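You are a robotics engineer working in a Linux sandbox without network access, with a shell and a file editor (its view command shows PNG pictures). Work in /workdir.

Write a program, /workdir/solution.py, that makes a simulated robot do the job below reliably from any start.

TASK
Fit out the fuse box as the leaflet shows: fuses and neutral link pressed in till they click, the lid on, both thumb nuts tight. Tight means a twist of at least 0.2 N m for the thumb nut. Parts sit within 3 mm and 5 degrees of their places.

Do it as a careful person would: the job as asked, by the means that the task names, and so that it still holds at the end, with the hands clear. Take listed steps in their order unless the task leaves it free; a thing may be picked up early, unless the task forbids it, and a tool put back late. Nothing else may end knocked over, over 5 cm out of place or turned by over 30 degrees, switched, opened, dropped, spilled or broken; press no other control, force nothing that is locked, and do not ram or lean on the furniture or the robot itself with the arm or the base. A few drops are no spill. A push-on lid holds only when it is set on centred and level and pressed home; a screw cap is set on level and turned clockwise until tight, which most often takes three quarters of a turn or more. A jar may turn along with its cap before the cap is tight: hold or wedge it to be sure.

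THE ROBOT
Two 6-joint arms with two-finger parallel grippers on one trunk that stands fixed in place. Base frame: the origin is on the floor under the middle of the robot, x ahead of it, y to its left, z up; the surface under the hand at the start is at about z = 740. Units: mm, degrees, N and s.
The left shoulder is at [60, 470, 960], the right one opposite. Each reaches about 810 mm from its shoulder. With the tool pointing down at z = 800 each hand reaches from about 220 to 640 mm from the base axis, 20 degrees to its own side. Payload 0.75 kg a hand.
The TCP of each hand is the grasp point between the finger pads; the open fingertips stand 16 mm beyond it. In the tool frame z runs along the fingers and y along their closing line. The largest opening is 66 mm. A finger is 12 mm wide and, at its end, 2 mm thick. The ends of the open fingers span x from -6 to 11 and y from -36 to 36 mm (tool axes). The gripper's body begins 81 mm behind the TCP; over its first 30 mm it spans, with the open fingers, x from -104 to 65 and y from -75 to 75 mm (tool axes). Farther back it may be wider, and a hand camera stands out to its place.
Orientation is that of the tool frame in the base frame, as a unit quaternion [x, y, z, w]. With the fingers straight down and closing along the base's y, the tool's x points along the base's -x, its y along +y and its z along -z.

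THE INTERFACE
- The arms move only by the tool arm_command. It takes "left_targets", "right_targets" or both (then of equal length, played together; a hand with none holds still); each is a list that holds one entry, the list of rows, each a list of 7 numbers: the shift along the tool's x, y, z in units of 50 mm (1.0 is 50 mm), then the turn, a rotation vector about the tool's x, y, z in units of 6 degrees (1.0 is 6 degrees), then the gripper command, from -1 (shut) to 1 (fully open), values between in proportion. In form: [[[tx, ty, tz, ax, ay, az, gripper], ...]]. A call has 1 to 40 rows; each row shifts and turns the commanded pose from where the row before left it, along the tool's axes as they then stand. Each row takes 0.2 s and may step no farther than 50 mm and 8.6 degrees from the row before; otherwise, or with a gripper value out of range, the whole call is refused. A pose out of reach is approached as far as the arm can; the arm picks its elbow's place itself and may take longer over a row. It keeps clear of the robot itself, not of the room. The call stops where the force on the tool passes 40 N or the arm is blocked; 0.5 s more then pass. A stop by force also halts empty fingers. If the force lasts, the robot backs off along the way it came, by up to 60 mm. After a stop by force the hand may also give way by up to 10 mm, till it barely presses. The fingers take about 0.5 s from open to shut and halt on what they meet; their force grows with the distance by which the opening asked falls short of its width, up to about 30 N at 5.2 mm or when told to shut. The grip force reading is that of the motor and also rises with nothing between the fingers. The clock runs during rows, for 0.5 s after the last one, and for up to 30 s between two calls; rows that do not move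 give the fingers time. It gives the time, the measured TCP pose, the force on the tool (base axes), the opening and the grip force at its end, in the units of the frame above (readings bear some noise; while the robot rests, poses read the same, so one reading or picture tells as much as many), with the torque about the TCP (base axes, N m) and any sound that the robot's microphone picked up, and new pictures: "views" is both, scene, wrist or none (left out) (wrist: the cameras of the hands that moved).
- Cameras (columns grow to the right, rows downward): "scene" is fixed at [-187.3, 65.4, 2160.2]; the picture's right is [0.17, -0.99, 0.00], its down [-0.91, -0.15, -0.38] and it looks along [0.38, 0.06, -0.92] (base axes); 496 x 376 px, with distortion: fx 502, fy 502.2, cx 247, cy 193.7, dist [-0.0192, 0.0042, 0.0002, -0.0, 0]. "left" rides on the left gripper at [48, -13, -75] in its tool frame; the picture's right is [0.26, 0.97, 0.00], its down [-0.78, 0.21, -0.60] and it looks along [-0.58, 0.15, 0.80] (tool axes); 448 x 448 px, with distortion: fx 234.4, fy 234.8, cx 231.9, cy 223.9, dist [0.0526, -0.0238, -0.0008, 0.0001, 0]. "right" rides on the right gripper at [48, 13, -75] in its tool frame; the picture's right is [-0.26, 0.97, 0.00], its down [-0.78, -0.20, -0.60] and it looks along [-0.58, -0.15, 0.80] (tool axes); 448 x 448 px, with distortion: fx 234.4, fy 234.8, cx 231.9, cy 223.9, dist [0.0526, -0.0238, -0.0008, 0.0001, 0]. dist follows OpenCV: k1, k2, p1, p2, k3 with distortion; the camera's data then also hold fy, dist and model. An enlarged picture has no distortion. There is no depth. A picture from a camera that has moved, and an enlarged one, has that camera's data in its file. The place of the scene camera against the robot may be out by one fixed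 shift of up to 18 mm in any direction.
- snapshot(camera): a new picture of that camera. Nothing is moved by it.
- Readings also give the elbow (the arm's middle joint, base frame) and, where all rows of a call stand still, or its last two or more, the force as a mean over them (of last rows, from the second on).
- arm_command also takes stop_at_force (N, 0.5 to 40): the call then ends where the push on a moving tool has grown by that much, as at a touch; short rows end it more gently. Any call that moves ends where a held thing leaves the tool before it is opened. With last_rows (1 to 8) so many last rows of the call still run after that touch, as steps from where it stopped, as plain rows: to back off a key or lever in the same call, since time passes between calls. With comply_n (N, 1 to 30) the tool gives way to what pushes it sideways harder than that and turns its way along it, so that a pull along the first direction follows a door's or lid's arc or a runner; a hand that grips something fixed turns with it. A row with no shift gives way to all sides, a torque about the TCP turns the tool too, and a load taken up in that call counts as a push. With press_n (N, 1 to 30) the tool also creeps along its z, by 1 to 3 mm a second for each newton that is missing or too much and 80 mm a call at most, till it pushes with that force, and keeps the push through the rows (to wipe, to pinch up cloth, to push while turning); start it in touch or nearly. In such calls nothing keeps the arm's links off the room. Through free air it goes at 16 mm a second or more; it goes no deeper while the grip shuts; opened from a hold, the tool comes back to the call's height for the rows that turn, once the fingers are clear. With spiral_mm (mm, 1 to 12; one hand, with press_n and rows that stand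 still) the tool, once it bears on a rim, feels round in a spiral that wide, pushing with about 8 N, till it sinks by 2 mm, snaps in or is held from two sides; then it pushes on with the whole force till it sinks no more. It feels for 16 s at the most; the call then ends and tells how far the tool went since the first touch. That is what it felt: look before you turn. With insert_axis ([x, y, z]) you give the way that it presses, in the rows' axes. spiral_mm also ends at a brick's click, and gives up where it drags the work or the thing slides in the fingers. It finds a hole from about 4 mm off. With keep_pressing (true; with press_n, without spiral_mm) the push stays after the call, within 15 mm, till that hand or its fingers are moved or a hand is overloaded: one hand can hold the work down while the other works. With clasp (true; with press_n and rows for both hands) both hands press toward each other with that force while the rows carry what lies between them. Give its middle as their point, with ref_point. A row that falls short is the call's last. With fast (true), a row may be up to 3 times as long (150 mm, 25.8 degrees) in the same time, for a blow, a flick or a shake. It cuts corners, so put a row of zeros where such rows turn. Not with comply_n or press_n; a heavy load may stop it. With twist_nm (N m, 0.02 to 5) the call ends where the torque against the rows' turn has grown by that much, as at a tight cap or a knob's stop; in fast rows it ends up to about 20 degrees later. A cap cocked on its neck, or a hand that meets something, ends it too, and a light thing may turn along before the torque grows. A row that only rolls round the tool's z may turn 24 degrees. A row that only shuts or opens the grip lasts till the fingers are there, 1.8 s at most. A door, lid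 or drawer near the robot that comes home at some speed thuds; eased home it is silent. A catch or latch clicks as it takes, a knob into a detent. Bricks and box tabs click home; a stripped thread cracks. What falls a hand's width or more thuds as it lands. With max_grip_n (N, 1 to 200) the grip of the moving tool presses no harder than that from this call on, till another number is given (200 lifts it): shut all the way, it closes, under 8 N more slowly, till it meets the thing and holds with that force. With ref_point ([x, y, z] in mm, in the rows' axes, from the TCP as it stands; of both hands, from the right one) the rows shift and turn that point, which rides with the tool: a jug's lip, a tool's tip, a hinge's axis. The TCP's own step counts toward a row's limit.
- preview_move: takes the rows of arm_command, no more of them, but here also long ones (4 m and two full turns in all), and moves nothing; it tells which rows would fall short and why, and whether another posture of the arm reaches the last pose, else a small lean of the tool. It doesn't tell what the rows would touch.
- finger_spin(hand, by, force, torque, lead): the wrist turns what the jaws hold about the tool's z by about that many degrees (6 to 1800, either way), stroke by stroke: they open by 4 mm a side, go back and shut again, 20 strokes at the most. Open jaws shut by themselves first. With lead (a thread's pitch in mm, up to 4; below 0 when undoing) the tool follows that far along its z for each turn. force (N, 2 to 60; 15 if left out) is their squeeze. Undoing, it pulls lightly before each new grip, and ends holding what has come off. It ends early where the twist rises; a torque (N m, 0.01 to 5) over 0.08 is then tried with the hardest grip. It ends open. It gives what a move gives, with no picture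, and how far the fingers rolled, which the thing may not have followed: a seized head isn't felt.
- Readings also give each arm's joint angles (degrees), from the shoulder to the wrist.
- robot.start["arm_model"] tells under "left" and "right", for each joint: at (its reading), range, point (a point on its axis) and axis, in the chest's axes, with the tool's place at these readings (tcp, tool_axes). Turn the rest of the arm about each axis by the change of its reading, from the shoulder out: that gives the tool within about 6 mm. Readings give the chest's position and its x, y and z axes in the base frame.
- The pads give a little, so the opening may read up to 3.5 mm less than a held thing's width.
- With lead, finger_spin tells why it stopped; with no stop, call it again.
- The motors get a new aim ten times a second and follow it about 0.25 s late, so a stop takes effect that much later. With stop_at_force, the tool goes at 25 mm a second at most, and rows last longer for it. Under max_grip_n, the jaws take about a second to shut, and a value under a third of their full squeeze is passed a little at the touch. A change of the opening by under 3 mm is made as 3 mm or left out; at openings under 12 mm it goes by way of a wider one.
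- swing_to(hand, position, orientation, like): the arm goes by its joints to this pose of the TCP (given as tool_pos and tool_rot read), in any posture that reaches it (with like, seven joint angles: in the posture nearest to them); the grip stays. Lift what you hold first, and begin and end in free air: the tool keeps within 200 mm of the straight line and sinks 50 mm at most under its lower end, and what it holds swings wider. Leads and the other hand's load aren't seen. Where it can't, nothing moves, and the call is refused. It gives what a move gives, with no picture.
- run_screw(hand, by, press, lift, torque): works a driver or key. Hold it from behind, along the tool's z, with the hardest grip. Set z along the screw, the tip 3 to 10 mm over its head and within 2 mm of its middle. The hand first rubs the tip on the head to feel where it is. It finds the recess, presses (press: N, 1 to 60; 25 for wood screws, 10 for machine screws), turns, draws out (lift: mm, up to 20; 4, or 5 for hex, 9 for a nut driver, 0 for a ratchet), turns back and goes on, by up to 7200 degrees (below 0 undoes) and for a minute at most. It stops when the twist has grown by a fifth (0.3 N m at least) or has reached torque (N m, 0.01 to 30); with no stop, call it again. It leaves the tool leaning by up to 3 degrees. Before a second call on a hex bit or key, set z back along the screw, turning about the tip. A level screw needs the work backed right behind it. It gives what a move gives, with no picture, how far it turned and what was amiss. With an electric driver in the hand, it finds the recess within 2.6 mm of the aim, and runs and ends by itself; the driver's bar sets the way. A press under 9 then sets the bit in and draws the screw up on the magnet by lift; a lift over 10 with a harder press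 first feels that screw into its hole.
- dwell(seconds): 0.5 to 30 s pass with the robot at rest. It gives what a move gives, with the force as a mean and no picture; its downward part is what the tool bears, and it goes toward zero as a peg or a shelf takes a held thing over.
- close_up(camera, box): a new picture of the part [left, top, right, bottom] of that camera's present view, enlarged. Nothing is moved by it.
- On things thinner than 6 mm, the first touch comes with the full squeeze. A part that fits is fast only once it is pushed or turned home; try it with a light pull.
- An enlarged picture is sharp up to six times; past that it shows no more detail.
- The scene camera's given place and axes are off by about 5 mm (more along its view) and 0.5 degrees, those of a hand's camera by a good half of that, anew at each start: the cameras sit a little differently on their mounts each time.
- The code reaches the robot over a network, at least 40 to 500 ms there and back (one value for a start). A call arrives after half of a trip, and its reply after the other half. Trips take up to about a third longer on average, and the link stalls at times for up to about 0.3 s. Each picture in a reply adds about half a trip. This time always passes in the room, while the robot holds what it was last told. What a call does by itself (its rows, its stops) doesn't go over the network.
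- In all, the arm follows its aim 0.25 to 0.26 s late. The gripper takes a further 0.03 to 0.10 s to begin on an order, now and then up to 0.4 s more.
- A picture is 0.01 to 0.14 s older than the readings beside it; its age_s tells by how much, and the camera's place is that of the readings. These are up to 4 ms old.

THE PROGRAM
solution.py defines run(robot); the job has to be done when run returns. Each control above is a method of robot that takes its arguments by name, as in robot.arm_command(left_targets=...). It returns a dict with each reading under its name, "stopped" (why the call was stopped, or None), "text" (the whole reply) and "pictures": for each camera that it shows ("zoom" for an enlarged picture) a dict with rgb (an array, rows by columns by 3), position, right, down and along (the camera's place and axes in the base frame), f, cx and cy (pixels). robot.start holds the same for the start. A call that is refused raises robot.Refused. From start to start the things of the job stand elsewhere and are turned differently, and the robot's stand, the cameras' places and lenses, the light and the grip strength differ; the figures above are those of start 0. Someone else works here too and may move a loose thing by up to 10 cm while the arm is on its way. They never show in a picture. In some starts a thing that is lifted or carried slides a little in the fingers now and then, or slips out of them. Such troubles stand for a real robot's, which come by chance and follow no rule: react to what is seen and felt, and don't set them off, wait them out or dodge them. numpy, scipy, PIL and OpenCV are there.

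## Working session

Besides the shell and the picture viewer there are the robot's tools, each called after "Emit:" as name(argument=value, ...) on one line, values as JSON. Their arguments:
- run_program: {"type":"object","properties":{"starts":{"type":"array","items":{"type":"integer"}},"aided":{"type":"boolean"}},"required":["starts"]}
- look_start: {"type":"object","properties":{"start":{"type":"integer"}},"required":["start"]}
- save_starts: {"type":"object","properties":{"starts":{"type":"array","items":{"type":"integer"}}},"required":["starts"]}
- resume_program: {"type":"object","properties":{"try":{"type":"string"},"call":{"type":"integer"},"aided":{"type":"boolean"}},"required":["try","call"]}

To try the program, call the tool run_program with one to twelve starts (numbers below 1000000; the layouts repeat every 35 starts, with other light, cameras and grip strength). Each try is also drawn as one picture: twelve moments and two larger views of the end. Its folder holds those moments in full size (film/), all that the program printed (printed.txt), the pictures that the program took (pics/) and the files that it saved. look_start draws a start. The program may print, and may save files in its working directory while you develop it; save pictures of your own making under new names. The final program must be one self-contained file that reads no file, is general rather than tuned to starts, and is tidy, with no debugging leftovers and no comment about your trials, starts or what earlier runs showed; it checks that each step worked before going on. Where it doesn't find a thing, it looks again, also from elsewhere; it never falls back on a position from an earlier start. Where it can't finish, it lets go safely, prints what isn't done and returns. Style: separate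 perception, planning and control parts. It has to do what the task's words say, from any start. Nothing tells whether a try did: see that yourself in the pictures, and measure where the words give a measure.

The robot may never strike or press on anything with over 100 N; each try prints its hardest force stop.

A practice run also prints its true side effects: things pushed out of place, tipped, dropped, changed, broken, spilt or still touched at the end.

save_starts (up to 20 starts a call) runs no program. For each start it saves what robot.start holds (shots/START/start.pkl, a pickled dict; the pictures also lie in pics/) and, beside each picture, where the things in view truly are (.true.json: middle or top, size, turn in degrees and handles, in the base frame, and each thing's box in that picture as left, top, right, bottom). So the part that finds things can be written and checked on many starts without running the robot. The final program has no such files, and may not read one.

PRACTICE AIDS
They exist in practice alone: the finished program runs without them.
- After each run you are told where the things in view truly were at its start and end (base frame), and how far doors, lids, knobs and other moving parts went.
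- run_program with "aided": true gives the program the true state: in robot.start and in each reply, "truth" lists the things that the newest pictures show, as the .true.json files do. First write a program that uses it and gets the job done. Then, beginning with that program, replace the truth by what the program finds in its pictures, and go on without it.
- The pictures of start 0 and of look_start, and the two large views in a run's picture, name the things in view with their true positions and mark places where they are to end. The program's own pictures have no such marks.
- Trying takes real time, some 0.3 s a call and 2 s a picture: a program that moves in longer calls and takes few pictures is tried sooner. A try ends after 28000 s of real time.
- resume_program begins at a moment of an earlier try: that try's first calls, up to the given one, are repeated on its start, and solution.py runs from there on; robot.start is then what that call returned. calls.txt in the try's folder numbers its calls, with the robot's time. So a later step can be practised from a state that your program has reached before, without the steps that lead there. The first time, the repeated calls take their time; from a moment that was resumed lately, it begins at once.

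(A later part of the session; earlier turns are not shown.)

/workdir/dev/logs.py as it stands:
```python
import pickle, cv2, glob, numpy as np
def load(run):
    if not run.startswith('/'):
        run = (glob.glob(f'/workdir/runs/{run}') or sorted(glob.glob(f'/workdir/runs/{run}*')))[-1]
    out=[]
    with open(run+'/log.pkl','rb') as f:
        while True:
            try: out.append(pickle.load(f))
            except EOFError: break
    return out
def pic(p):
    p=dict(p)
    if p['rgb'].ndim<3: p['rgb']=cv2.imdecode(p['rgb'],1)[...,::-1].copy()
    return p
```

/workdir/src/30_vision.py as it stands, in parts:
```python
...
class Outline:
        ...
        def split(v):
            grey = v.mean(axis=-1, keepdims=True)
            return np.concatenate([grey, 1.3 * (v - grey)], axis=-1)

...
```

Emit:
run_program(starts=[0,1,2,8], aided=true)

```text
start 0: the program ran to its end; ended at 333 s after 128 calls; force stops 0; side effects: none; picture: runs/013_start0/film.png
truly, at the start (base frame, mm): wide grommet middle [249.0, 221.0, 753.0], turned 95.0 degrees; narrow grommet middle [536.0, 386.0, 753.0], turned -31.0 degrees; narrow grommet middle [240.0, 114.0, 753.0], turned -75.0 degrees; partition middle [513.0, 58.0, 779.0], turned -90.0 degrees; partition middle [513.0, 13.0, 779.0], turned -90.0 degrees; partition middle [513.0, -29.0, 779.0], turned -90.0 degrees; terminal cover middle [346.0, -277.0, 752.0], turned -4.0 degrees; terminal cover middle [243.0, 390.0, 752.0], turned 118.0 degrees; box lid middle [548.0, 611.0, 778.0], turned -94.0 degrees; blade fuse middle [419.0, -23.0, 754.0], turned -17.0 degrees; blade fuse middle [343.0, 57.0, 754.0], turned -168.0 degrees; blade fuse middle [315.0, -29.0, 754.0], turned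 89.0 degrees; neutral link middle [291.0, -120.0, 751.0], turned 144.0 degrees; thumb nut middle [492.0, -103.0, 750.0], turned 29.0 degrees; thumb nut middle [504.0, -196.0, 750.0], turned -104.0 degrees; leaflet middle [714.0, 134.0, 873.0], turned -91.0 degrees
truly, at the end (base frame, mm): wide grommet middle [330.0, 250.0, 763.0], turned 90.0 degrees; narrow grommet middle [517.0, 280.0, 763.0], turned 90.0 degrees; narrow grommet middle [516.0, 216.0, 763.0], turned -90.0 degrees; partition middle [513.0, 58.0, 779.0], turned -90.0 degrees; partition middle [513.0, 13.0, 779.0], turned -90.0 degrees; partition middle [513.0, -29.0, 779.0], turned -90.0 degrees; terminal cover middle [346.0, -277.0, 752.0], turned -4.0 degrees; terminal cover middle [243.0, 390.0, 752.0], turned 118.0 degrees; box lid middle [548.0, 611.0, 778.0], turned -94.0 degrees; blade fuse middle [419.0, -23.0, 754.0], turned -17.0 degrees; blade fuse middle [343.0, 57.0, 754.0], turned -168.0 degrees; blade fuse middle [315.0, -29.0, 754.0], turned 89.0 degrees; neutral link middle [291.0, -120.0, 751.0], turned 144.0 degrees; thumb nut middle [492.0, -103.0, 750.0], turned 29.0 degrees; thumb nut middle [504.0, -196.0, 750.0], turned -104.0 degrees; leaflet middle [714.0, 134.0, 873.0], turned -91.0 degrees
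far left grommet held [-0.   0.7 -0.9 -0.1  0.   0.1] 0
far left grommet [ 0.3  0.5 -0.7  0.1 -0.2 -0.1]
far right grommet: the narrow grommet didn't enter
far right grommet: the narrow grommet didn't enter
far right grommet held [-0.2 -0.2 -0.   0.3  0.4  0. ] 0
far right grommet [-0.   0.  -0.  -0.4  0.5 -0.2]
near grommet held [ 0.1  0.3 -0.5  0.3  0.1 -0.1] 0
near grommet [-0.2  0.3 -0.4 -0.1  0.7 -0.1]
calls 128 real 516 s cpu 41 s

start 1: the program ran to its end; ended at 556 s after 250 calls; force stops 0; side effects: none; picture: runs/013_start1/film.png
truly, at the start (base frame, mm): wide grommet middle [263.0, 129.0, 753.0], turned 47.0 degrees; narrow grommet middle [276.0, 58.0, 753.0], turned -115.0 degrees; narrow grommet middle [539.0, 79.0, 753.0], turned 137.0 degrees; partition middle [513.0, -91.0, 779.0], turned -90.0 degrees; partition middle [513.0, -136.0, 779.0], turned -90.0 degrees; partition middle [513.0, -179.0, 779.0], turned -90.0 degrees; terminal cover middle [357.0, -250.0, 752.0], turned 74.0 degrees; terminal cover middle [245.0, 411.0, 752.0], turned 66.0 degrees; box lid middle [459.0, 393.0, 778.0], turned -63.0 degrees; blade fuse middle [278.0, 221.0, 754.0], turned -11.0 degrees; blade fuse middle [380.0, -66.0, 754.0], turned -79.0 degrees; blade fuse middle [348.0, -428.0, 754.0], turned 36.0 degrees; neutral link middle [256.0, -300.0, 751.0], turned -110.0 degrees; thumb nut middle [445.0, -223.0, 750.0], turned -9.0 degrees; thumb nut middle [499.0, -258.0, 750.0], turned -149.0 degrees
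truly, at the end (base frame, mm): wide grommet middle [263.0, 129.0, 753.0], turned 47.0 degrees; narrow grommet middle [276.0, 58.0, 753.0], turned -115.0 degrees; narrow grommet middle [539.0, 79.0, 753.0], turned 137.0 degrees; partition middle [513.0, -91.0, 779.0], turned -90.0 degrees; partition middle [513.0, -136.0, 779.0], turned -90.0 degrees; partition middle [513.0, -179.0, 779.0], turned -90.0 degrees; terminal cover middle [357.0, -250.0, 752.0], turned 74.0 degrees; terminal cover middle [245.0, 411.0, 752.0], turned 66.0 degrees; box lid middle [459.0, 393.0, 778.0], turned -63.0 degrees; blade fuse middle [423.0, 76.0, 780.0], turned 90.0 degrees; blade fuse middle [423.0, 172.0, 780.0], turned -90.0 degrees; blade fuse middle [423.0, 124.0, 780.0], turned -90.0 degrees; neutral link middle [421.0, 28.0, 781.0], turned -90.0 degrees; thumb nut middle [445.0, -223.0, 750.0], turned -9.0 degrees; leaflet middle [742.0, 17.0, 873.0], turned -91.0 degrees
fuse L1 held [ 1.1  0.1 -0.8  0.  -0.5 -0.1] 0
fuse L1 [ 0.6  0.4 -0.6  0.6  0.1  0. ]
fuse L2 held [ 0.7  0.1 -0.6  0.1 -0.1 -0.2] 0
fuse L2 [ 0.4  0.4 -0.3  0.7  0.1  0.2]
fuse L3 held [-0.4 -0.3 -0.7 -0.5  0.3  0.2] 0
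fuse L3 [-0.2 -0.5 -0.6 -0.7  0.3  0. ]
neutral link held [-2.5  0.8  1.2  2.1 -0.1 -0.2] 0
neutral link [-2.7  0.8  0.8  0.7  0.2 -0.5]
calls 250 real 749 s cpu 65 s

start 2: the program ran to its end; ended at 383 s after 156 calls; force stops 3, the hardest at 40 N; side effects: fb wall3 is still touched; picture: runs/013_start2/film.png
truly, at the start (base frame, mm): wide grommet middle [252.0, 244.0, 753.0], turned -163.0 degrees; narrow grommet middle [248.0, 61.0, 753.0], turned 96.0 degrees; narrow grommet middle [517.0, 357.0, 753.0], turned 175.0 degrees; partition middle [513.0, 8.0, 779.0], turned -90.0 degrees; partition middle [513.0, -37.0, 779.0], turned -90.0 degrees; partition middle [513.0, -79.0, 779.0], turned -90.0 degrees; terminal cover middle [463.0, -305.0, 752.0], turned -35.0 degrees; terminal cover middle [266.0, 476.0, 752.0], turned 61.0 degrees; box lid middle [552.0, 580.0, 778.0], turned 95.0 degrees; blade fuse middle [327.0, -13.0, 754.0], turned -33.0 degrees; blade fuse middle [417.0, -41.0, 754.0], turned -3.0 degrees; blade fuse middle [517.0, -169.0, 754.0], turned 82.0 degrees; neutral link middle [332.0, -228.0, 751.0], turned -84.0 degrees; thumb nut middle [251.0, 151.0, 750.0], turned 5.0 degrees; thumb nut middle [634.0, -179.0, 750.0], turned -176.0 degrees; leaflet middle [718.0, 87.0, 873.0], turned -95.0 degrees
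truly, at the end (base frame, mm): wide grommet middle [252.0, 244.0, 753.0], turned -163.0 degrees; narrow grommet middle [248.0, 61.0, 753.0], turned 96.0 degrees; narrow grommet middle [517.0, 357.0, 753.0], turned 175.0 degrees; partition middle [423.0, 248.0, 779.0], turned -90.0 degrees; partition middle [423.0, 200.0, 779.0], turned 90.0 degrees; partition middle [426.0, 150.0, 792.0], turned 89.0 degrees; terminal cover middle [463.0, -305.0, 752.0], turned -35.0 degrees; terminal cover middle [266.0, 476.0, 752.0], turned 61.0 degrees; box lid middle [552.0, 580.0, 778.0], turned 95.0 degrees; blade fuse middle [327.0, -13.0, 754.0], turned -33.0 degrees; blade fuse middle [417.0, -41.0, 754.0], turned -3.0 degrees; blade fuse middle [517.0, -169.0, 754.0], turned 82.0 degrees; neutral link middle [332.0, -228.0, 751.0], turned -84.0 degrees; thumb nut middle [251.0, 151.0, 750.0], turned 5.0 degrees; thumb nut middle [634.0, -179.0, 750.0], turned -176.0 degrees; leaflet middle [718.0, 87.0, 873.0], turned -95.0 degrees
partition 1 held [-0.5  0.2 -0.7  0.3  0.2 -0.5] 0
partition 1 [-0.5  0.1 -0.7 -0.1  0.3  0. ]
partition 2 held [ 0.2  0.1 -1.6  0.1  0.  -0.3] 0
partition 2 [-0.2  0.1 -1.  -0.3 -0.2 -0.3]
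partition 3: stopped in row 9 (left hand): the force on the tool passed its limit at 40 N (the readings are from after the stop); the commanded pose is now the measured one
partition 3: stopped in row 10 (left hand): the force on the tool passed its limit at 40 N (the readings are from after the stop); the commanded pose is now the measured one
partition 3: stopped in row 10 (left hand): the force on the tool passed its limit at 40 N (the readings are from after the stop); the commanded pose is now the measured one
partition 3 held [-2.  -2.1  4.   0.1  0.1 -0.8] 0
partition 3: the partition didn't go home
calls 156 real 647 s cpu 54 s

start 8: the program ran to its end; ended at 410 s after 135 calls; force stops 0; side effects: none; picture: runs/013_start8/film.png
truly, at the start (base frame, mm): wide grommet middle [325.0, -53.0, 753.0], turned -84.0 degrees; narrow grommet middle [314.0, 299.0, 753.0], turned -89.0 degrees; narrow grommet middle [367.0, -53.0, 753.0], turned -112.0 degrees; partition middle [513.0, -42.0, 779.0], turned -90.0 degrees; partition middle [513.0, -87.0, 779.0], turned -90.0 degrees; partition middle [513.0, -129.0, 779.0], turned -90.0 degrees; terminal cover middle [416.0, -119.0, 752.0], turned -88.0 degrees; terminal cover middle [252.0, 451.0, 752.0], turned -64.0 degrees; box lid middle [473.0, 448.0, 778.0], turned -95.0 degrees; blade fuse middle [249.0, 3.0, 754.0], turned -139.0 degrees; blade fuse middle [319.0, -231.0, 754.0], turned 57.0 degrees; blade fuse middle [254.0, -94.0, 754.0], turned 71.0 degrees; neutral link middle [618.0, -210.0, 751.0], turned -79.0 degrees; thumb nut middle [579.0, -279.0, 750.0], turned 91.0 degrees; thumb nut middle [448.0, -277.0, 750.0], turned -80.0 degrees
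truly, at the end (base frame, mm): wide grommet middle [325.0, -53.0, 753.0], turned -84.0 degrees; narrow grommet middle [314.0, 299.0, 753.0], turned -89.0 degrees; narrow grommet middle [367.0, -53.0, 753.0], turned -112.0 degrees; partition middle [513.0, -42.0, 779.0], turned -90.0 degrees; partition middle [513.0, -87.0, 779.0], turned -90.0 degrees; partition middle [513.0, -129.0, 779.0], turned -90.0 degrees; terminal cover middle [416.0, -119.0, 752.0], turned -88.0 degrees; terminal cover middle [252.0, 451.0, 752.0], turned -64.0 degrees; box lid middle [423.0, 150.0, 814.0], turned -89.0 degrees; blade fuse middle [249.0, 3.0, 754.0], turned -139.0 degrees; blade fuse middle [319.0, -231.0, 754.0], turned 57.0 degrees; blade fuse middle [254.0, -94.0, 754.0], turned 71.0 degrees; neutral link middle [618.0, -210.0, 751.0], turned -79.0 degrees; thumb nut middle [503.0, 240.0, 845.0], turned -84.0 degrees; thumb nut middle [343.0, 60.0, 845.0], turned 51.0 degrees; leaflet middle [756.0, 67.0, 873.0], turned -90.0 degrees
lid held [ 1.1 -1.6  2.6 -0.1  0.   0.2] 0
lid [ 1.3 -1.7  2.2 -0.2  0.2  0.1]
the arm has no room for the strokes ['clock: 269.1', 'fingers rolled: 185.0', 'strokes: 5', 'stopped: the arm has no room for the strokes']
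far thumb nut [ -0.2  -0.1   5.3  -3.3  -1.4 156.9]
the grip shut on nothing ['clock: 404.6', 'fingers rolled: 240.0', 'strokes: 2', 'stopped: the grip shut on nothing']
near thumb nut [  0.    0.6   7.1  -0.8   2.7 -92.2]
calls 135 real 563 s cpu 42 s
```

```bash
cd /workdir; cat runs/013_start8/dev.txt | cut -c1-200 | tail -120
```

```text
  49   184s       see  fuse box#2         sup 0.42 n 788 d [ 0.5 -0.3 -0.  -0.   0.2 -0.1]
  49   185s       see  lid#5              sup 0.74 n 445 d [-0.   0.1  0.   0.1  0.   0. ]
  50   188s     l rows  1 at [420.7 141.8 869.1] miss [-0.1 -1.3  1.5 -0.2 -0.3 -0. ] F [ 1.1 -0.9 -2.8] gap 15.6  
  51   191s     l rows  1 at [420.6 143.9 866.5] miss [-0.2  0.8 -1.1  0.1  0.1 -0. ] F [ 0.4  0.5 -3.6] gap 15.6  
  51   191s   enter left
  52   198s     l rows 18 at [421.6 143.2 859.3] miss [ 0.8  0.1  4.2 -0.2 -0.4  0.4] F [ 0.9 -0.8 -1.9] gap 15.6 push [0. 0. 0.] 
  53   201s     l rows  2 at [420.  142.4 861. ] miss [-0.8 -0.7 -1.3 -0.2  0.   0.3] F [ 5.9 -4.6 -3.6] gap 15.6 push [0. 0. 0.] 
  54   210s     l rows 18 at [421. 142. 853.] miss [ 0.2 -1.1  2.2 -0.1 -0.2  0.1] F [ 5.  -4.3  1.7] gap 15.6 push [0. 0. 0.] 
  55   216s     l rows  8 at [421.1 142.  852.8] miss [ 0.4 -1.1  2.7 -0.3 -0.3 -0. ] F [ 5.9 -5.9 28.4] gap 15.6 push [ -0.  -0. -26.] 
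  56   220s     l rows  3 at [420.6 142.5 853.5] miss [-0.6  0.5  0.7  0.2  0.2 -0. ] F [-5.2  4.6 -3.4] gap 15.6 push [0. 0. 0.] 
  57   221s       see  fuse box#2         sup 0.38 n 788 d [ 0.4 -0.4  0.  -0.   0.1 -0. ]
  57   221s       see  lid#5              sup 0.74 n 445 d [-0.5  0.2  0.2  0.1  0.4  0.2]
  57   221s   release left
  58   224s   withdraw left
  59   226s     l rows  4 at [420.8 142.7 883.5] miss [ 0.   0.1 -0.3 -0.1 -0.  -0. ] F [ 3.9 -3.3  0.9] gap 21.6  
  60   227s       see  fuse box#2         sup 0.38 n 900 d [-0.1 -0.2  0.2 -0.   0.  -0.1]
  60   227s       see  lid#5              sup 0.70 n 531 d [ 0.3 -0.3 -0.5 -0.1  0.2 -0.1]
  61   229s TAKE right thumb nut#7 [ 571.8 -283.2  750. ] width 27 lean -15 q [ 15.4  50.2  69.4  16.   55.6 -80.1]
  61   229s   park left
  62   236s     l rows 25 at [ 219.3  758.5 1096.8] miss [-1.6 -1.2 -3.1 -0.5 -0.1  0.4] F [-0.5 -0.5 -2.3] gap 21.6  
  64   247s     r rows 38 at [ 571.  -297.2  844.1] miss [-0.7  1.  -0.4  0.1  0.1 -0.3] F [-3.1 -0.5 -0.5] gap 41.0  
  65   249s       see  fuse box#2         sup 0.54 n 174 d [-0.2  0.2  0.7  0.2  0.2  0.2]
  65   249s       see  thumb nut#7        sup 0.75 n 123 d [-0.4  1.6 -1.2  0.   0.  -0.4]
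  66   252s     r rows  6 at [ 572.1 -283.7  785. ] miss [-0.4 -0.6 -0.4 -0.1 -0.   0.3] F [ 5.9  1.5 -2. ] gap 41.0  
  67   253s       see  thumb nut#7        sup 0.70 n 122 d [ 0.   1.5 -1.   0.  -0.1 -0. ]
  68   255s     r rows  1 at [ 572.3 -283.5  784.8] miss [-0.4 -0.6 -0.7  0.1  0.  -0.1] F [ 1.1  0.7 -1.2] gap 41.0  
  69   257s     r rows  4 at [ 573.6 -282.9  765.9] miss [ 0.9  0.  -0.4  0.   0.1 -0.1] F [ 6.3  1.4 -2.5] gap 41.0  
  70   259s    shut 25.8
  70   259s   withdraw right
  71   262s     r rows  3 at [ 576.  -283.2  789.5] miss [ 2.3 -0.1  3.7  0.1 -0.7  0.1] F [ 2.4  0.5 -0.2] gap 25.8  
  71   262s   put_down right
  72   271s     r rows 22 at [268.   89.2 793.9] miss [-1.9 -0.7 -1.8 -0.3  0.1 -0. ] F [-1.6 -3.8 -0.3] gap 25.7  
  73   272s       see  fuse box#2         sup 0.54 n 228 d [-2.5 -1.3  0.7  0.1 -0.2  0. ]
  73   273s       see  thumb nut#7        sup 0.61 n  97 d [ 0.4  1.9 -0.7 -0.   0.3  0.1]
  74   276s     r rows  5 at [269.1  88.2 770.8] miss [-0.5  0.1 -1.1 -0.1  0.   0.3] F [ 2.8  9.3 -1.8] gap 25.7  
  75   279s     r rows  4 at [270.4  89.8 770.6] miss [ 0.7  1.7  8.3  0.5 -0.2 -0.8] F [-4.5 -9.2  3.9] gap 25.7 push [0. 0. 0.] 
  75   279s   release right
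  76   282s   withdraw right
  77   284s     r rows  3 at [271.   90.4 789.4] miss [ 0.3 -0.3 -1.   0.  -0.1 -0.1] F [ 3.5  8.  -2.3] gap 40.6  
  78   286s TAKE left thumb nut#7 [270.9  92.  750.1] width 27 lean 0 q [59.9 35.2 99.4  1.7 45.9 61.2]
  78   286s   park right
  79   295s     r rows 37 at [ 217.8 -760.1 1098.9] miss [-1.4  0.3 -1.4  0.3  0.2 -0.3] F [-0.5  2.1 -3.6] gap 40.6  
  81   305s     l rows 28 at [270.3  90.2 841.3] miss [-0.6 -1.8  0.2  0.3 -0.2 -0.2] F [-0.6  0.2 -1.2] gap 40.6  
  82   306s       see  fuse box#2         sup 0.47 n 696 d [-0.2  0.5 -0.5 -0.3  0.2 -0. ]
  82   307s       see  thumb nut#7        sup 0.82 n 121 d [ 0.4  0.9 -0.2 -0.1  0.1 -0. ]
  83   309s     l rows  5 at [271.6  90.4 785.9] miss [ 0.  -2.4  0.8 -0.2 -0.2 -0.3] F [ 1.8 -3.2 -0.8] gap 40.6  
  84   311s       see  fuse box#2         sup 0.60 n 619 d [ 0.1 -0.3 -0.3 -0.  -0.  -0. ]
  84   311s       see  thumb nut#7        sup 0.78 n 121 d [ 0.3 -0.  -0.3  0.   0.1  0.4]
  85   313s     l rows  1 at [270.8  92.  785.9] miss [-0.9 -0.9  0.8  0.2  0.1  0.1] F [-0.2 -0.3  1.1] gap 40.6  
  86   315s     l rows  5 at [272.3  93.4 760.3] miss [ 0.6  0.6 -0.6  0.   0.2  0.1] F [-1.1  1.5 -1.7] gap 40.6  
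  87   317s    shut 25.7
  87   317s   withdraw left
  88   320s     l rows  3 at [272.5  93.8 779. ] miss [ 0.2 -0.4 -1.4  0.  -0.   0.1] F [ 2.4 -3.7 -3.5] gap 25.7  
  88   320s FIT left far thumb nut lean 0 q [26.8 36.3 77.   2.  67.2 28.3] offsets [ 0.9 -0.3  0.5 -1.8 -0.7 -1.2]
  89   326s     l rows 14 at [501.  236.7 876.5] miss [-2.  -0.4 -0.8  0.   0.2  0.1] F [-5.9  2.5 -2.5] gap 25.7  
  90   328s       see  fuse box#2         sup 0.42 n 900 d [-0.7  1.2  0.1 -0.   0.1  0. ]
  90   328s       see  thumb nut#7        sup 0.80 n 109 d [-0.4  0.2 -0.6 -1.1  2.3  0.1]
  91   332s     l rows  3 at [502.1 236.7 860.9] miss [ 0.  -0.  -1.8  0.1  0.2  0.1] F [ 6.2 -3.6 -1. ] gap 25.7  
  92   333s       see  fuse box#2         sup 0.40 n 900 d [-0.4  0.1  0.2 -0.1 -0.   0. ]
  92   333s       see  thumb nut#7        sup 0.81 n 110 d [-0.1 -0.  -0.2 -0.4  0.6  0.1]
  92   333s   screw_on left
  93   338s     l rows  5 at [502.2 236.9 854.8] miss [ 0.3  0.2  3.  -0.1 -0.1  0.2] F [-2.8  1.6  0.7] gap 25.5 push [0. 0. 0.] 
  94   378s   release left
  96   382s   withdraw left
  97   384s     l rows  4 at [499.8 238.4 883.6] miss [ 0.7 -0.1 -0.9  0.1 -0.  -0.2] F [ 2.8 -0.9 -2.8] gap 41.0  
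  98   385s       see  fuse box#2         sup 0.41 n 790 d [-0.8 -1.6 -0.  -0.   0.2 -0.1]
  98   385s       see  thumb nut#7        sup 0.84 n 123 d [ 0.1 -2.4 -0.8 -1.3  2.1 -0. ]
  99   388s TAKE right thumb nut#8 [ 441.4 -280.1  750. ] width 27 lean -15 q [  20.4   35.1  100.2   18.3   47.2 -109.4]
  99   388s   park left
 100   394s     l rows 28 at [ 220.   758.3 1101. ] miss [ 0.3 -0.8  1.1 -0.1  0.  -0.1] F [-0.2 -0.8 -1.6] gap 41.0  
 101   401s     r rows 26 at [ 449.9 -293.   845.5] miss [ 1.1  0.1  1.1  0.1 -0.2 -0. ] F [-0.1  1.3 -0.5] gap 40.6  
 102   402s       see  fuse box#2         sup 0.51 n 428 d [ 0.2  0.   0.6 -0.1 -0.  -0. ]
 102   402s       see  thumb nut#8        sup 0.77 n 125 d [ 0.1 -0.3 -1.6  0.1  0.  -0.1]
 103   405s     r rows  6 at [ 442.9 -280.7  786.8] miss [ 1.   0.6  1.5  0.3 -0.4 -0. ] F [ 0.7 -0.1 -0.9] gap 40.6  
 104   406s       see  fuse box#2         sup 0.44 n 309 d [-0.3  0.1 -1.3  0.2 -0.1  0.1]
 104   406s       see  thumb nut#8        sup 0.74 n 125 d [ 0.2  0.9 -0.8  0.1  0.1 -0.2]
 105   409s     r rows  5 at [ 441.5 -281.5  766.5] miss [-0.2 -0.4  0.2  0.   0.1  0.1] F [-3.1 -0.5 -0.4] gap 40.6  
 106   411s    shut 24.0
 106   411s   withdraw right
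 107   414s     r rows  3 at [ 440.4 -281.2  787. ] miss [-1.1  0.2  0.5  0.1  0.2  0.1] F [ 1.8  1.7 -1.3] gap 24.0  
 107   414s   put_down right
 108   424s     r rows 20 at [267.5  88.1 794.5] miss [-2.7 -0.9 -1.3 -0.2  0.  -0.1] F [-2.  -3.  -2.3] gap 24.0  
 109   425s       see  fuse box#2         sup 0.55 n 223 d [-1.1 -0.7  0.8 -0.1 -0.   0. ]
 109   426s       see  thumb nut#8        sup 0.57 n  84 d [ 0.1  0.7  0.6 -2.7  0.6  0. ]
 109   426s       see+ thumb nut#8        sup 0.58 n  84 d [ 0.1  0.6  0.6 -3.1  0.8 -0.1]
 110   430s     r rows  5 at [268.5  86.4 770.4] miss [-1.1 -0.9 -1.5 -0.3  0.3  0.2] F [-3.4 -5.5 -0.5] gap 24.0  
 111   432s     r rows  4 at [271.   90.8 770.7] miss [ 1.2  3.6  8.5  0.9 -0.3 -0.6] F [-1.3 -2.9  4.3] gap 24.0 push [0. 0. 0.] 
 111   432s   release right
 112   434s   withdraw right
 113   436s     r rows  3 at [270.8  90.1 788.8] miss [-0.1 -0.6 -1.6  0.2 -0.1 -0.4] F [ 4.3  9.8 -2.4] gap 41.0  
 114   438s TAKE left thumb nut#8 [271.5  94.1 750.1] width 27 lean 0 q [ 59.6  34.9 100.    1.8  45.6  61.1]
 114   438s   park right
 115   446s     r rows 37 at [ 218.7 -764.8 1100. ] miss [-0.8 -4.4 -0.5 -0.   0.2  0. ] F [ 3.2 -4.6  2.6] gap 41.0  
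 116   452s     l rows 28 at [270.8  94.4 842.5] miss [-0.8  0.3  1.5 -0.   0.  -0.2] F [-0.5 -0.2  0.2] gap 41.0  
 117   454s       see  fuse box#2         sup 0.47 n 718 d [-0.2 -0.2 -0.3 -0.1  0.1 -0.1]
 117   454s       see  thumb nut#8        sup 0.81 n 123 d [-0.7 -2.7 -0.3 -0.   0.1  0.4]
 118   457s     l rows  5 at [270.8  93.6 785.8] miss [ 0.1  1.6  0.7  0.2  0.  -0.1] F [-2.1  1.  -1.1] gap 41.0  
 119   458s       see  fuse box#2         sup 0.60 n 652 d [-0.   0.2  0.2 -0.1  0.  -0.1]
 119   458s       see  thumb nut#8        sup 0.79 n 121 d [-0.  -0.4 -0.3 -0.1  0.1  0.3]
 120   461s     l rows  6 at [271.8  90.5 761.7] miss [ 1.  -1.2  0.7 -0.1  0.1 -0.1] F [-0.8  0.7 -1.6] gap 41.0  
 121   462s     l rows  1 at [271.9  90.9 761.8] miss [ 1.1 -0.7  0.8 -0.2 -0.2  0. ] F [-0.1  0.7 -1.5] gap 41.0  
 122   464s     l rows  1 at [271.3  91.3 761.3] miss [ 0.5 -0.3  0.3  0.1 -0.1  0.2] F [-0.7  1.1 -1. ] gap 41.0  
 123   466s    shut 24.0
 123   466s   withdraw left
 124   470s     l rows  3 at [270.8  91.2 781. ] miss [-0.1  0.  -0.4 -0.1  0.1 -0.1] F [-1.1  1.3 -1.8] gap 24.0  
 124   470s FIT left near thumb nut lean 0 q [54.7 35.9 77.6  2.  66.9 86.2] offsets [ 1.  -0.3  0.5 -1.8 -0.7 -1.1]
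 125   475s     l rows 10 at [340.5  59.6 878.6] miss [ 0.   1.2 -0.1  0.1  0.3  0. ] F [ 0.1  0.7 -0.6] gap 24.0  
 126   476s       see  fuse box#2         sup 0.40 n 403 d [ 0.3  0.4 -0.2 -0.   0.1  0.3]
 126   477s       see  thumb nut#8        sup 0.83 n  93 d [-0.2  0.3 -0.5 -1.3  1.6 -0.1]
 127   481s     l rows  3 at [338.4  57.4 863. ] miss [-1.8 -0.4 -0.9 -0.  -0.   0. ] F [-3.2  2.4 -0.7] gap 24.0  
 128   482s       see  fuse box#2         sup 0.42 n 397 d [-0.9  0.1  0.3  0.  -0.1 -0. ]
 128   482s       see  thumb nut#8        sup 0.83 n  94 d [ 0.   0.1 -0.4 -0.4  0.4 -0. ]
 129   485s     l rows  1 at [340.4  57.8 862.3] miss [ 0.3  0.  -0.8  0.1 -0.   0.1] F [ 2.5 -3.6 -0.8] gap 24.0  
 129   485s   screw_on left
 130   489s     l rows  5 at [340.   58.5 858. ] miss [-0.1  0.7  5.   0.  -0.   0.1] F [-2.6  3.8  8. ] gap 24.0 push [0. 0. 0.] 
 131   554s   release left
 133   559s   withdraw left
 134   561s     l rows  4 at [336.1  58.5 873.5] miss [-0.5  0.3 -0.4  0.1 -0.1  0.1] F [ 3.4 -4.8  0.1] gap 41.1  
 135   562s       see  fuse box#2         sup 0.36 n 900 d [ 0.9 -0.3 -0.  -0.1  0.  -0. ]
 135   563s       see  thumb nut#8        sup 0.81 n 122 d [ 3.9 -2.1  7.6 -3.1  0.7 -0. ]
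```

View /workdir/runs/013_start8/film.png

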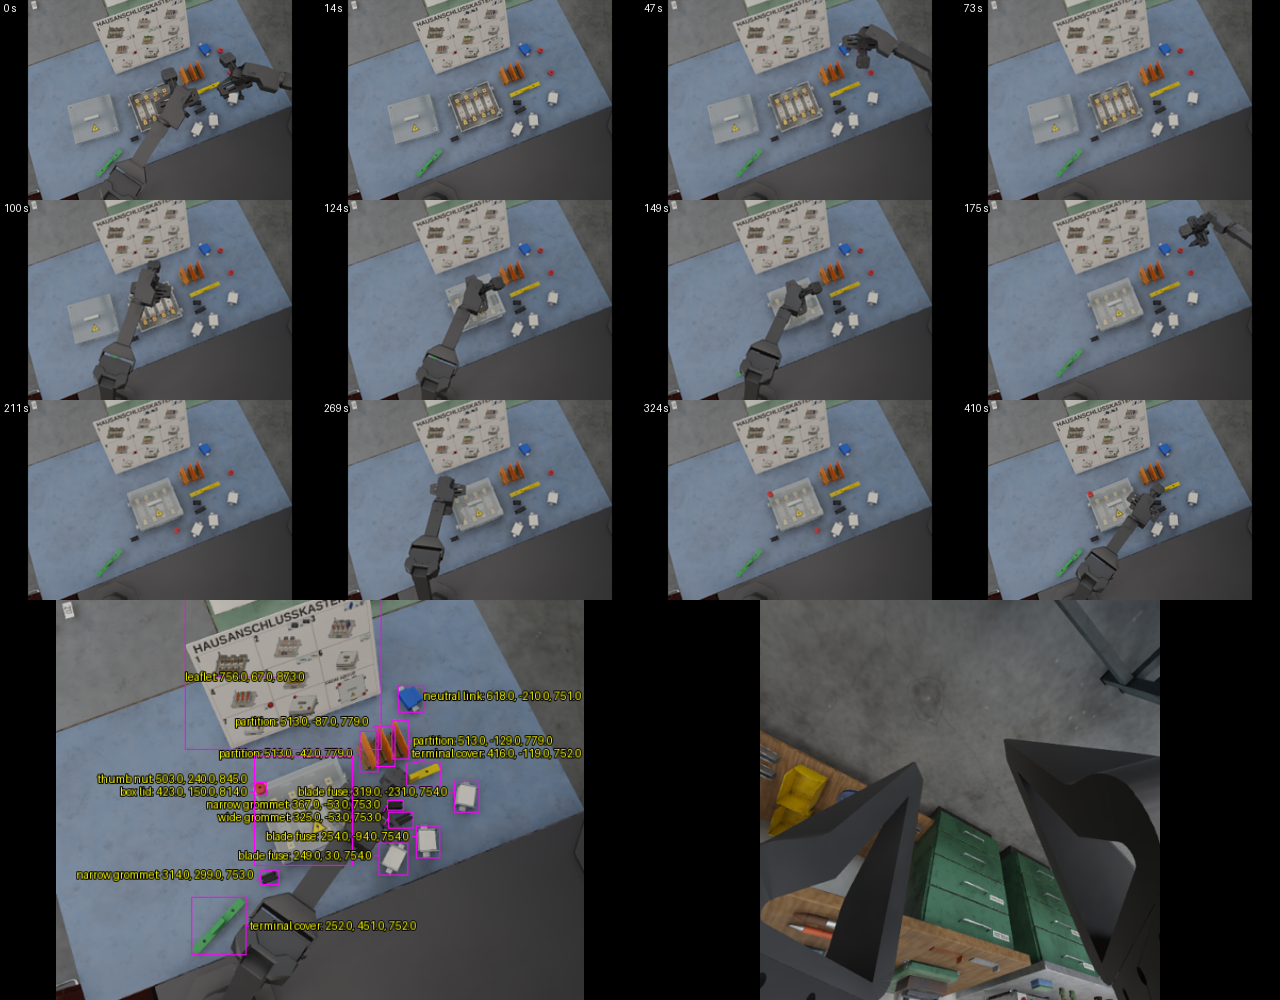

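```bash
cd /workdir/dev; python3 - <<'E'
from logs import *
import collections
for run in ('013_start0','013_start1','013_start2','013_start8'):
    L=load(run); c=collections.Counter()
    for n,name,kw,r in L:
        if 'text' in r and name!='start':
            for l in r['text'].split('\n'):
                if not l.startswith(('left_','right_','chest','clock')):
                    c[l[:150]]+=1
                    if 'sound' in l or 'click' in l or name=='finger_spin': print(run,n,name,l[:200])
    print(run,[ (k[:60],v) for k,v in c.most_common(8)])
L=load('013_start1'); print([k for k in [r for n,name,kw,r in L if name=='arm_command'][-1]])
E
grep -n -A32 "FIT left fuse L1" ../runs/013_start1/dev.txt | cut -c1-190; grep -A32 "FIT.*neutral" ../runs/013_start1/dev.txt | cut -c1-190; grep -E "TAKE|FIT|TROUBLE" ../runs/013_start1/dev.txt | cut -c1-190
```

```text
013_start0 [("left joints allow a turn about the tool's z of: [110.0, -230", 39), ('taken', 28), ("left joints allow a turn about the tool's z of: [280.0, -60.", 12), ("left joints allow a turn about the tool's z of: [120.0, -220", 8), ("left joints allow a turn about the tool's z of: [140.0, -200", 6), ("left joints allow a turn about the tool's z of: [150.0, -190", 5), ("left joints allow a turn about the tool's z of: [160.0, -180", 5), ('2.97 times; it has an f, cx and cy of its own', 4)]
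013_start1 [('taken', 52), ("left joints allow a turn about the tool's z of: [290.0, -50.", 21), ("right joints allow a turn about the tool's z of: [300.0, -40", 16), ("right joints allow a turn about the tool's z of: [130.0, -21", 12), ("left joints allow a turn about the tool's z of: [50.0, -300.", 12), ("left joints allow a turn about the tool's z of: [210.0, -130", 11), ("left joints allow a turn about the tool's z of: [120.0, -220", 9), ("right joints allow a turn about the tool's z of: [190.0, -15", 8)]
013_start2 [('taken', 35), ("left joints allow a turn about the tool's z of: [50.0, -290.", 17), ("left joints allow a turn about the tool's z of: [60.0, -290.", 17), ('stops so far: 1, the hardest at 40 N', 9), ('stops so far: 3, the hardest at 40 N', 9), ('stops so far: 2, the hardest at 40 N', 8), ("right joints allow a turn about the tool's z of: [60.0, -280", 7), ("right joints allow a turn about the tool's z of: [160.0, -18", 6)]
013_start8 94 finger_spin fingers rolled: 185.0
013_start8 94 finger_spin strokes: 5
013_start8 94 finger_spin stopped: the arm has no room for the strokes
013_start8 131 finger_spin fingers rolled: 240.0
013_start8 131 finger_spin strokes: 2
013_start8 131 finger_spin stopped: the grip shut on nothing
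013_start8 [('taken', 28), ("left joints allow a turn about the tool's z of: [230.0, -110", 13), ("left joints allow a turn about the tool's z of: [120.0, -220", 12), ("right joints allow a turn about the tool's z of: [190.0, -15", 9), ("left joints allow a turn about the tool's z of: [80.0, -260.", 7), ("right joints allow a turn about the tool's z of: [250.0, -90", 6), ("left joints allow a turn about the tool's z of: [260.0, -80.", 5), ("right joints allow a turn about the tool's z of: [280.0, -60", 5)]
['stopped', 'text', 'clock', 'left_tool_pos', 'left_tool_rot', 'left_force', 'left_torque', 'left_finger_gap', 'left_gripper_force', 'left_joint angles', 'left_elbow', 'right_tool_pos', 'right_tool_rot', 'right_force', 'right_torque', 'right_finger_gap', 'right_gripper_force', 'right_joint angles', 'right_elbow', "right joints allow a turn about the tool's z of", 'chest position', 'chest axes', 'truth', 'pictures']
138:  74   250s FIT left fuse L1 lean 10 q [35.7 42.6 78.   6.1 69.4 33.8] offsets [ 1.1 -0.3 -0.   0.1 -1.4 -0.4]
139-  75   256s     l rows 17 at [430.4 166.7 841.6] miss [ 0.6 -0.1 -1.2  0.1  0.1  0.1] F [ 6.9 -5.1 -3.2] gap 27.4  
140-  76   257s       see  fuse box#2         sup 0.66 n 798 d [ 0.7 -1.   1.1 -0.3  0.1 -0. ]
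141-  76   258s       see  fuse#9             sup 0.72 n 413 d [ 1.2  1.   0.   0.7 -2.5  0.1]
142-  77   261s     l rows  3 at [430.  166.1 828.4] miss [-0.2  0.6  0.7 -0.1  0.1 -0.2] F [ 0.5  1.1 -1.4] gap 27.4  
143-  78   262s       see  fuse box#2         sup 0.65 n 758 d [-0.1  0.   0.3  0.   0.1 -0. ]
144-  78   263s       see  fuse#9             sup 0.71 n 419 d [ 0.2  0.3 -0.2  0.3 -0.3  0. ]
145-  78   263s   enter left
146-  79   270s     l rows 18 at [431.1 165.1 812.5] miss [ 0.8 -0.3 -1.7 -0.3 -0.1  0. ] F [-2.4  2.  -3.3] gap 27.4 push [0. 0. 0.] 
147-  80   275s     l rows  8 at [431.4 165.9 794.6] miss [ 1.1  0.5  0.4 -0.2 -0.6 -0.1] F [ 6.4 -5.  25.9] gap 27.4 push [ -0.  -0. -26.] ['heard: snap']
148-  81   277s     l rows  3 at [431.3 165.5 794.4] miss [-0.1 -0.4 -0.3 -0.1 -0.1  0. ] F [-0.9  0.7 -3.1] gap 27.4 push [0. 0. 0.] 
149-  82   279s       see  fuse box#2         sup 0.64 n 696 d [ 0.2 -0.3  0.4 -0.2  0.1  0. ]
150-  82   279s       see  fuse#9             sup 0.77 n 408 d [-0.6  0.1  1.4  0.5  0.3 -0. ]
151-  82   279s   release left
152-  83   282s   withdraw left
153-  84   284s     l rows  4 at [431.9 164.7 827.1] miss [ 0.7 -0.8  2.6 -0.4 -0.5 -0.2] F [ 1.8 -2.4 -0.7] gap 35.4  
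154-  85   285s       see  fuse box#2         sup 0.66 n 880 d [-0.1  0.   0.2  0.1  0.1 -0. ]
155-  85   286s       see  fuse#9             sup 0.85 n 408 d [-0.8  0.5  0.6  0.9  0.8  0.2]
156-  86   288s TAKE right fuse#11 [ 340.5 -432.8  754.5] width 39.6 lean 0 q [   9.5   16.   135.1    0.4   26.1 -116.7]
157-  86   288s   park left
158-  87   295s     l rows 25 at [ 218.8  756.9 1096.7] miss [-1.6 -2.8 -3.9 -0.2  0.2  0.1] F [-1.  -1.1 -2.3] gap 35.4  
159-  89   302s     r rows 17 at [ 344.8 -427.3  850.7] miss [ 3.3  0.4  0.2  0.1 -0.1 -0.3] F [3.2 1.1 0.9] gap 54.0  
160-  90   302s       see  fuse#11            sup 0.72 n 503 d [-2.3  0.6 -0.4 -0.1 -0.1 -1.2]
161-  91   305s     r rows  5 at [ 341.4 -426.6  796.1] miss [ 0.8 -0.2  2.1 -0.  -0.2  0. ] F [-0.7 -0.3  0.6] gap 54.0  
162-  92   306s       see  fuse#11            sup 0.72 n 493 d [-0.1  0.  -0.5  0.1 -0.1 -0.1]
163-  93   308s     r rows  6 at [ 341.5 -427.   770.2] miss [ 0.8 -0.6 -0.3  0.   0.2  0.2] F [ 0.9 -0.1 -0.5] gap 54.0  
164-  94   310s    shut 39.4
165-  94   310s   withdraw right
166-  95   313s     r rows  3 at [ 342.9 -425.8  788.3] miss [ 0.6  0.3 -2.2 -0.1  0.3 -0.2] F [ 3.  -1.1 -2.9] gap 39.4  
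167-  95   313s   put_down right
168-  96   322s     r rows 23 at [ 272.7 -193.7  798.8] miss [ 0.4  0.1 -1.1 -0.1  0.   0.4] F [ 0.7  1.1 -2.4] gap 39.4  
169-  97   323s       see  fuse#11            sup 0.69 n 427 d [-1.3 -0.1 -0.1 -0.   0.5 -0.1]
170-  98   326s     r rows  5 at [ 273.3 -193.4  776. ] miss [-0.3  0.4 -0.3  0.1 -0.3  0. ] F [ 2.8  2.6 -2. ] gap 39.4  
 236   702s FIT right neutral link lean 45 q [44.1 45.8 82.5 64.3 31.4 85.8] offsets [-0.9 -0.3  0.1 -0.5  3.  -1. ]
 238   718s     r rows 48 at [418.2   6.4 846.8] miss [-2.6 -0.8 -0.9 -0.1  0.2 -0.2] F [-0.6 -1.  -1.7] gap 43.2  
 239   719s       see  fuse box#2         sup 0.69 n 598 d [ 0.5 -0.   0.2 -0.  -0.3 -0.2]
 239   719s       see  neutral link#6     sup 0.70 n 261 d [ 0.5  0.5  1.2  0.  -0.7 -0.2]
 240   723s     r rows  1 at [419.5   5.7 846.1] miss [-2.3 -0.7 -0.2 -0.   0.3  0.3] F [ 1.3  0.2 -1.9] gap 43.2  
 241   725s     r rows  3 at [421.4   6.3 830.2] miss [-0.5 -0.  -1.2 -0.2  0.2  0.3] F [ 1.9  2.2 -2.4] gap 43.2  
 242   726s       see  fuse box#2         sup 0.69 n 610 d [-0.1  0.3  0.1  0.1 -0.2 -0.1]
 242   726s       see  neutral link#6     sup 0.63 n 258 d [ 0.2 -0.1  0.2 -0.4 -0.5  0. ]
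 243   729s     r rows  1 at [421.5   6.1 829.2] miss [-0.4 -0.2 -1.1 -0.  -0.2  0.1] F [ 2.5  1.8 -2.6] gap 43.2  
 243   729s   enter right
 244   736s     r rows 18 at [422.5   6.1 816.1] miss [ 0.6 -0.1 -1.6 -0.2  0.1  0.1] F [-2.2 -0.1 -2. ] gap 43.2 push [0. 0. 0.] 
 245   740s     r rows  8 at [420.3   5.  797. ] miss [-1.5 -1.2 -0.7 -0.4 -0.2  0.2] F [-1.1 -1.1 22.6] gap 43.2 push [ -0.  -0. -26.] 
 246   743s     r rows  3 at [420.4   5.  798.4] miss [ 0.1  0.   1.4  0.1 -0.1 -0. ] F [-2.2 -2.5  0.8] gap 43.2 push [0. 0. 0.] 
 247   743s       see  fuse box#2         sup 0.68 n 642 d [ 0.  -0.   0.1  0.  -0.1 -0.1]
 247   744s       see  neutral link#6     sup 0.39 n 263 d [ 0.5  1.   1.4 -0.2 -0.4  0.7]
 247   744s       see+ neutral link#6     sup 0.45 n 264 d [ 0.1  2.5  2.6  2.5  0.  -0.5]
 247   744s   release right
 248   746s   withdraw right
 249   748s     r rows  4 at [420.5   5.3 829.1] miss [-0.1  0.2  0.4 -0.  -0.   0.2] F [-1.2 -0.8 -1. ] gap 50.2  
 250   749s       see  fuse box#2         sup 0.65 n 689 d [-0.1 -0.2 -0.   0.1 -0.2 -0.1]
 250   749s       see  neutral link#6     sup 0.59 n 340 d [-0.4 -0.2 -1.  -1.8  0.3 -0.3]
 250   749s       see+ neutral link#6     sup 0.60 n 340 d [-0.1 -0.3 -2.2 -2.5 -0.4 -0.3]
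  30   123s TAKE left fuse#10 [283.3 217.4 763.9] width 28.2 lean 0 q [ 48.2  21.1 122.5  -0.4  38.1 -51.8]
  34   135s TAKE right fuse#9 [377.9 -69.5 754.5] width 39.6 lean 10 q [49.2 51.3 65.6  6.9 68.3 36.5]
  50   181s TAKE right fuse#9 [ 271.5 -190.7  754.5] width 55.8 lean 45 q [ 64.9  48.9  83.8 -17.3  86.5 -17.2]
  65   224s TAKE left fuse#9 [270.2 -48.8 763.9] width 28.2 lean 10 q [ 63.6  49.9  66.8   9.4  59.5 120.5]
  74   250s FIT left fuse L1 lean 10 q [35.7 42.6 78.   6.1 69.4 33.8] offsets [ 1.1 -0.3 -0.   0.1 -1.4 -0.4]
  86   288s TAKE right fuse#11 [ 340.5 -432.8  754.5] width 39.6 lean 0 q [   9.5   16.   135.1    0.4   26.1 -116.7]
 102   335s TAKE right fuse#11 [ 269.9 -188.9  754.5] width 55.8 lean 45 q [ 65.3  49.2  83.2 -17.2  86.9 -17.3]
 117   373s TAKE left fuse#11 [270.3 -48.  763.9] width 28.2 lean 10 q [ 63.3  49.8  67.1   9.7  59.6 119.7]
 129   402s FIT left fuse L2 lean 10 q [39.9 48.5 66.5  6.7 74.7 38.3] offsets [ 1.1 -0.3 -0.   0.  -1.5 -0.5]
 144   445s TAKE left fuse#10 [280.3 217.6 754.5] width 39.6 lean 0 q [ 47.8  22.1 123.    0.1  36.7 -52.1]
 161   487s TAKE right fuse#10 [270.4 -51.5 754.5] width 55.8 lean 45 q [ 51.9  32.1 123.6 115.5  26.3  33.2]
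 178   541s TAKE left fuse#10 [271.2 -47.9 763.9] width 28.2 lean 10 q [ 63.1  49.7  67.1   9.8  59.7 119.4]
 189   568s FIT left fuse L3 lean 10 q [  49.9   43.9   75.4   -9.3   56.4 -124.5] offsets [ 1.2 -0.2 -0.2 -0.  -1.4 -0.4]
 207   639s TAKE right neutral link#6 [ 248.5 -305.4  750.7] width 47.4 lean 20 q [ 28.6  20.5 133.1  23.1  39.1  31.2]
 225   681s TAKE right neutral link#6 [ 279.1 -128.8  750.8] width 43.6 lean -45 q [  42.8   53.4   75.2   28.7   85.4 -147.6]
 236   702s FIT right neutral link lean 45 q [44.1 45.8 82.5 64.3 31.4 85.8] offsets [-0.9 -0.3  0.1 -0.5  3.  -1. ]
```

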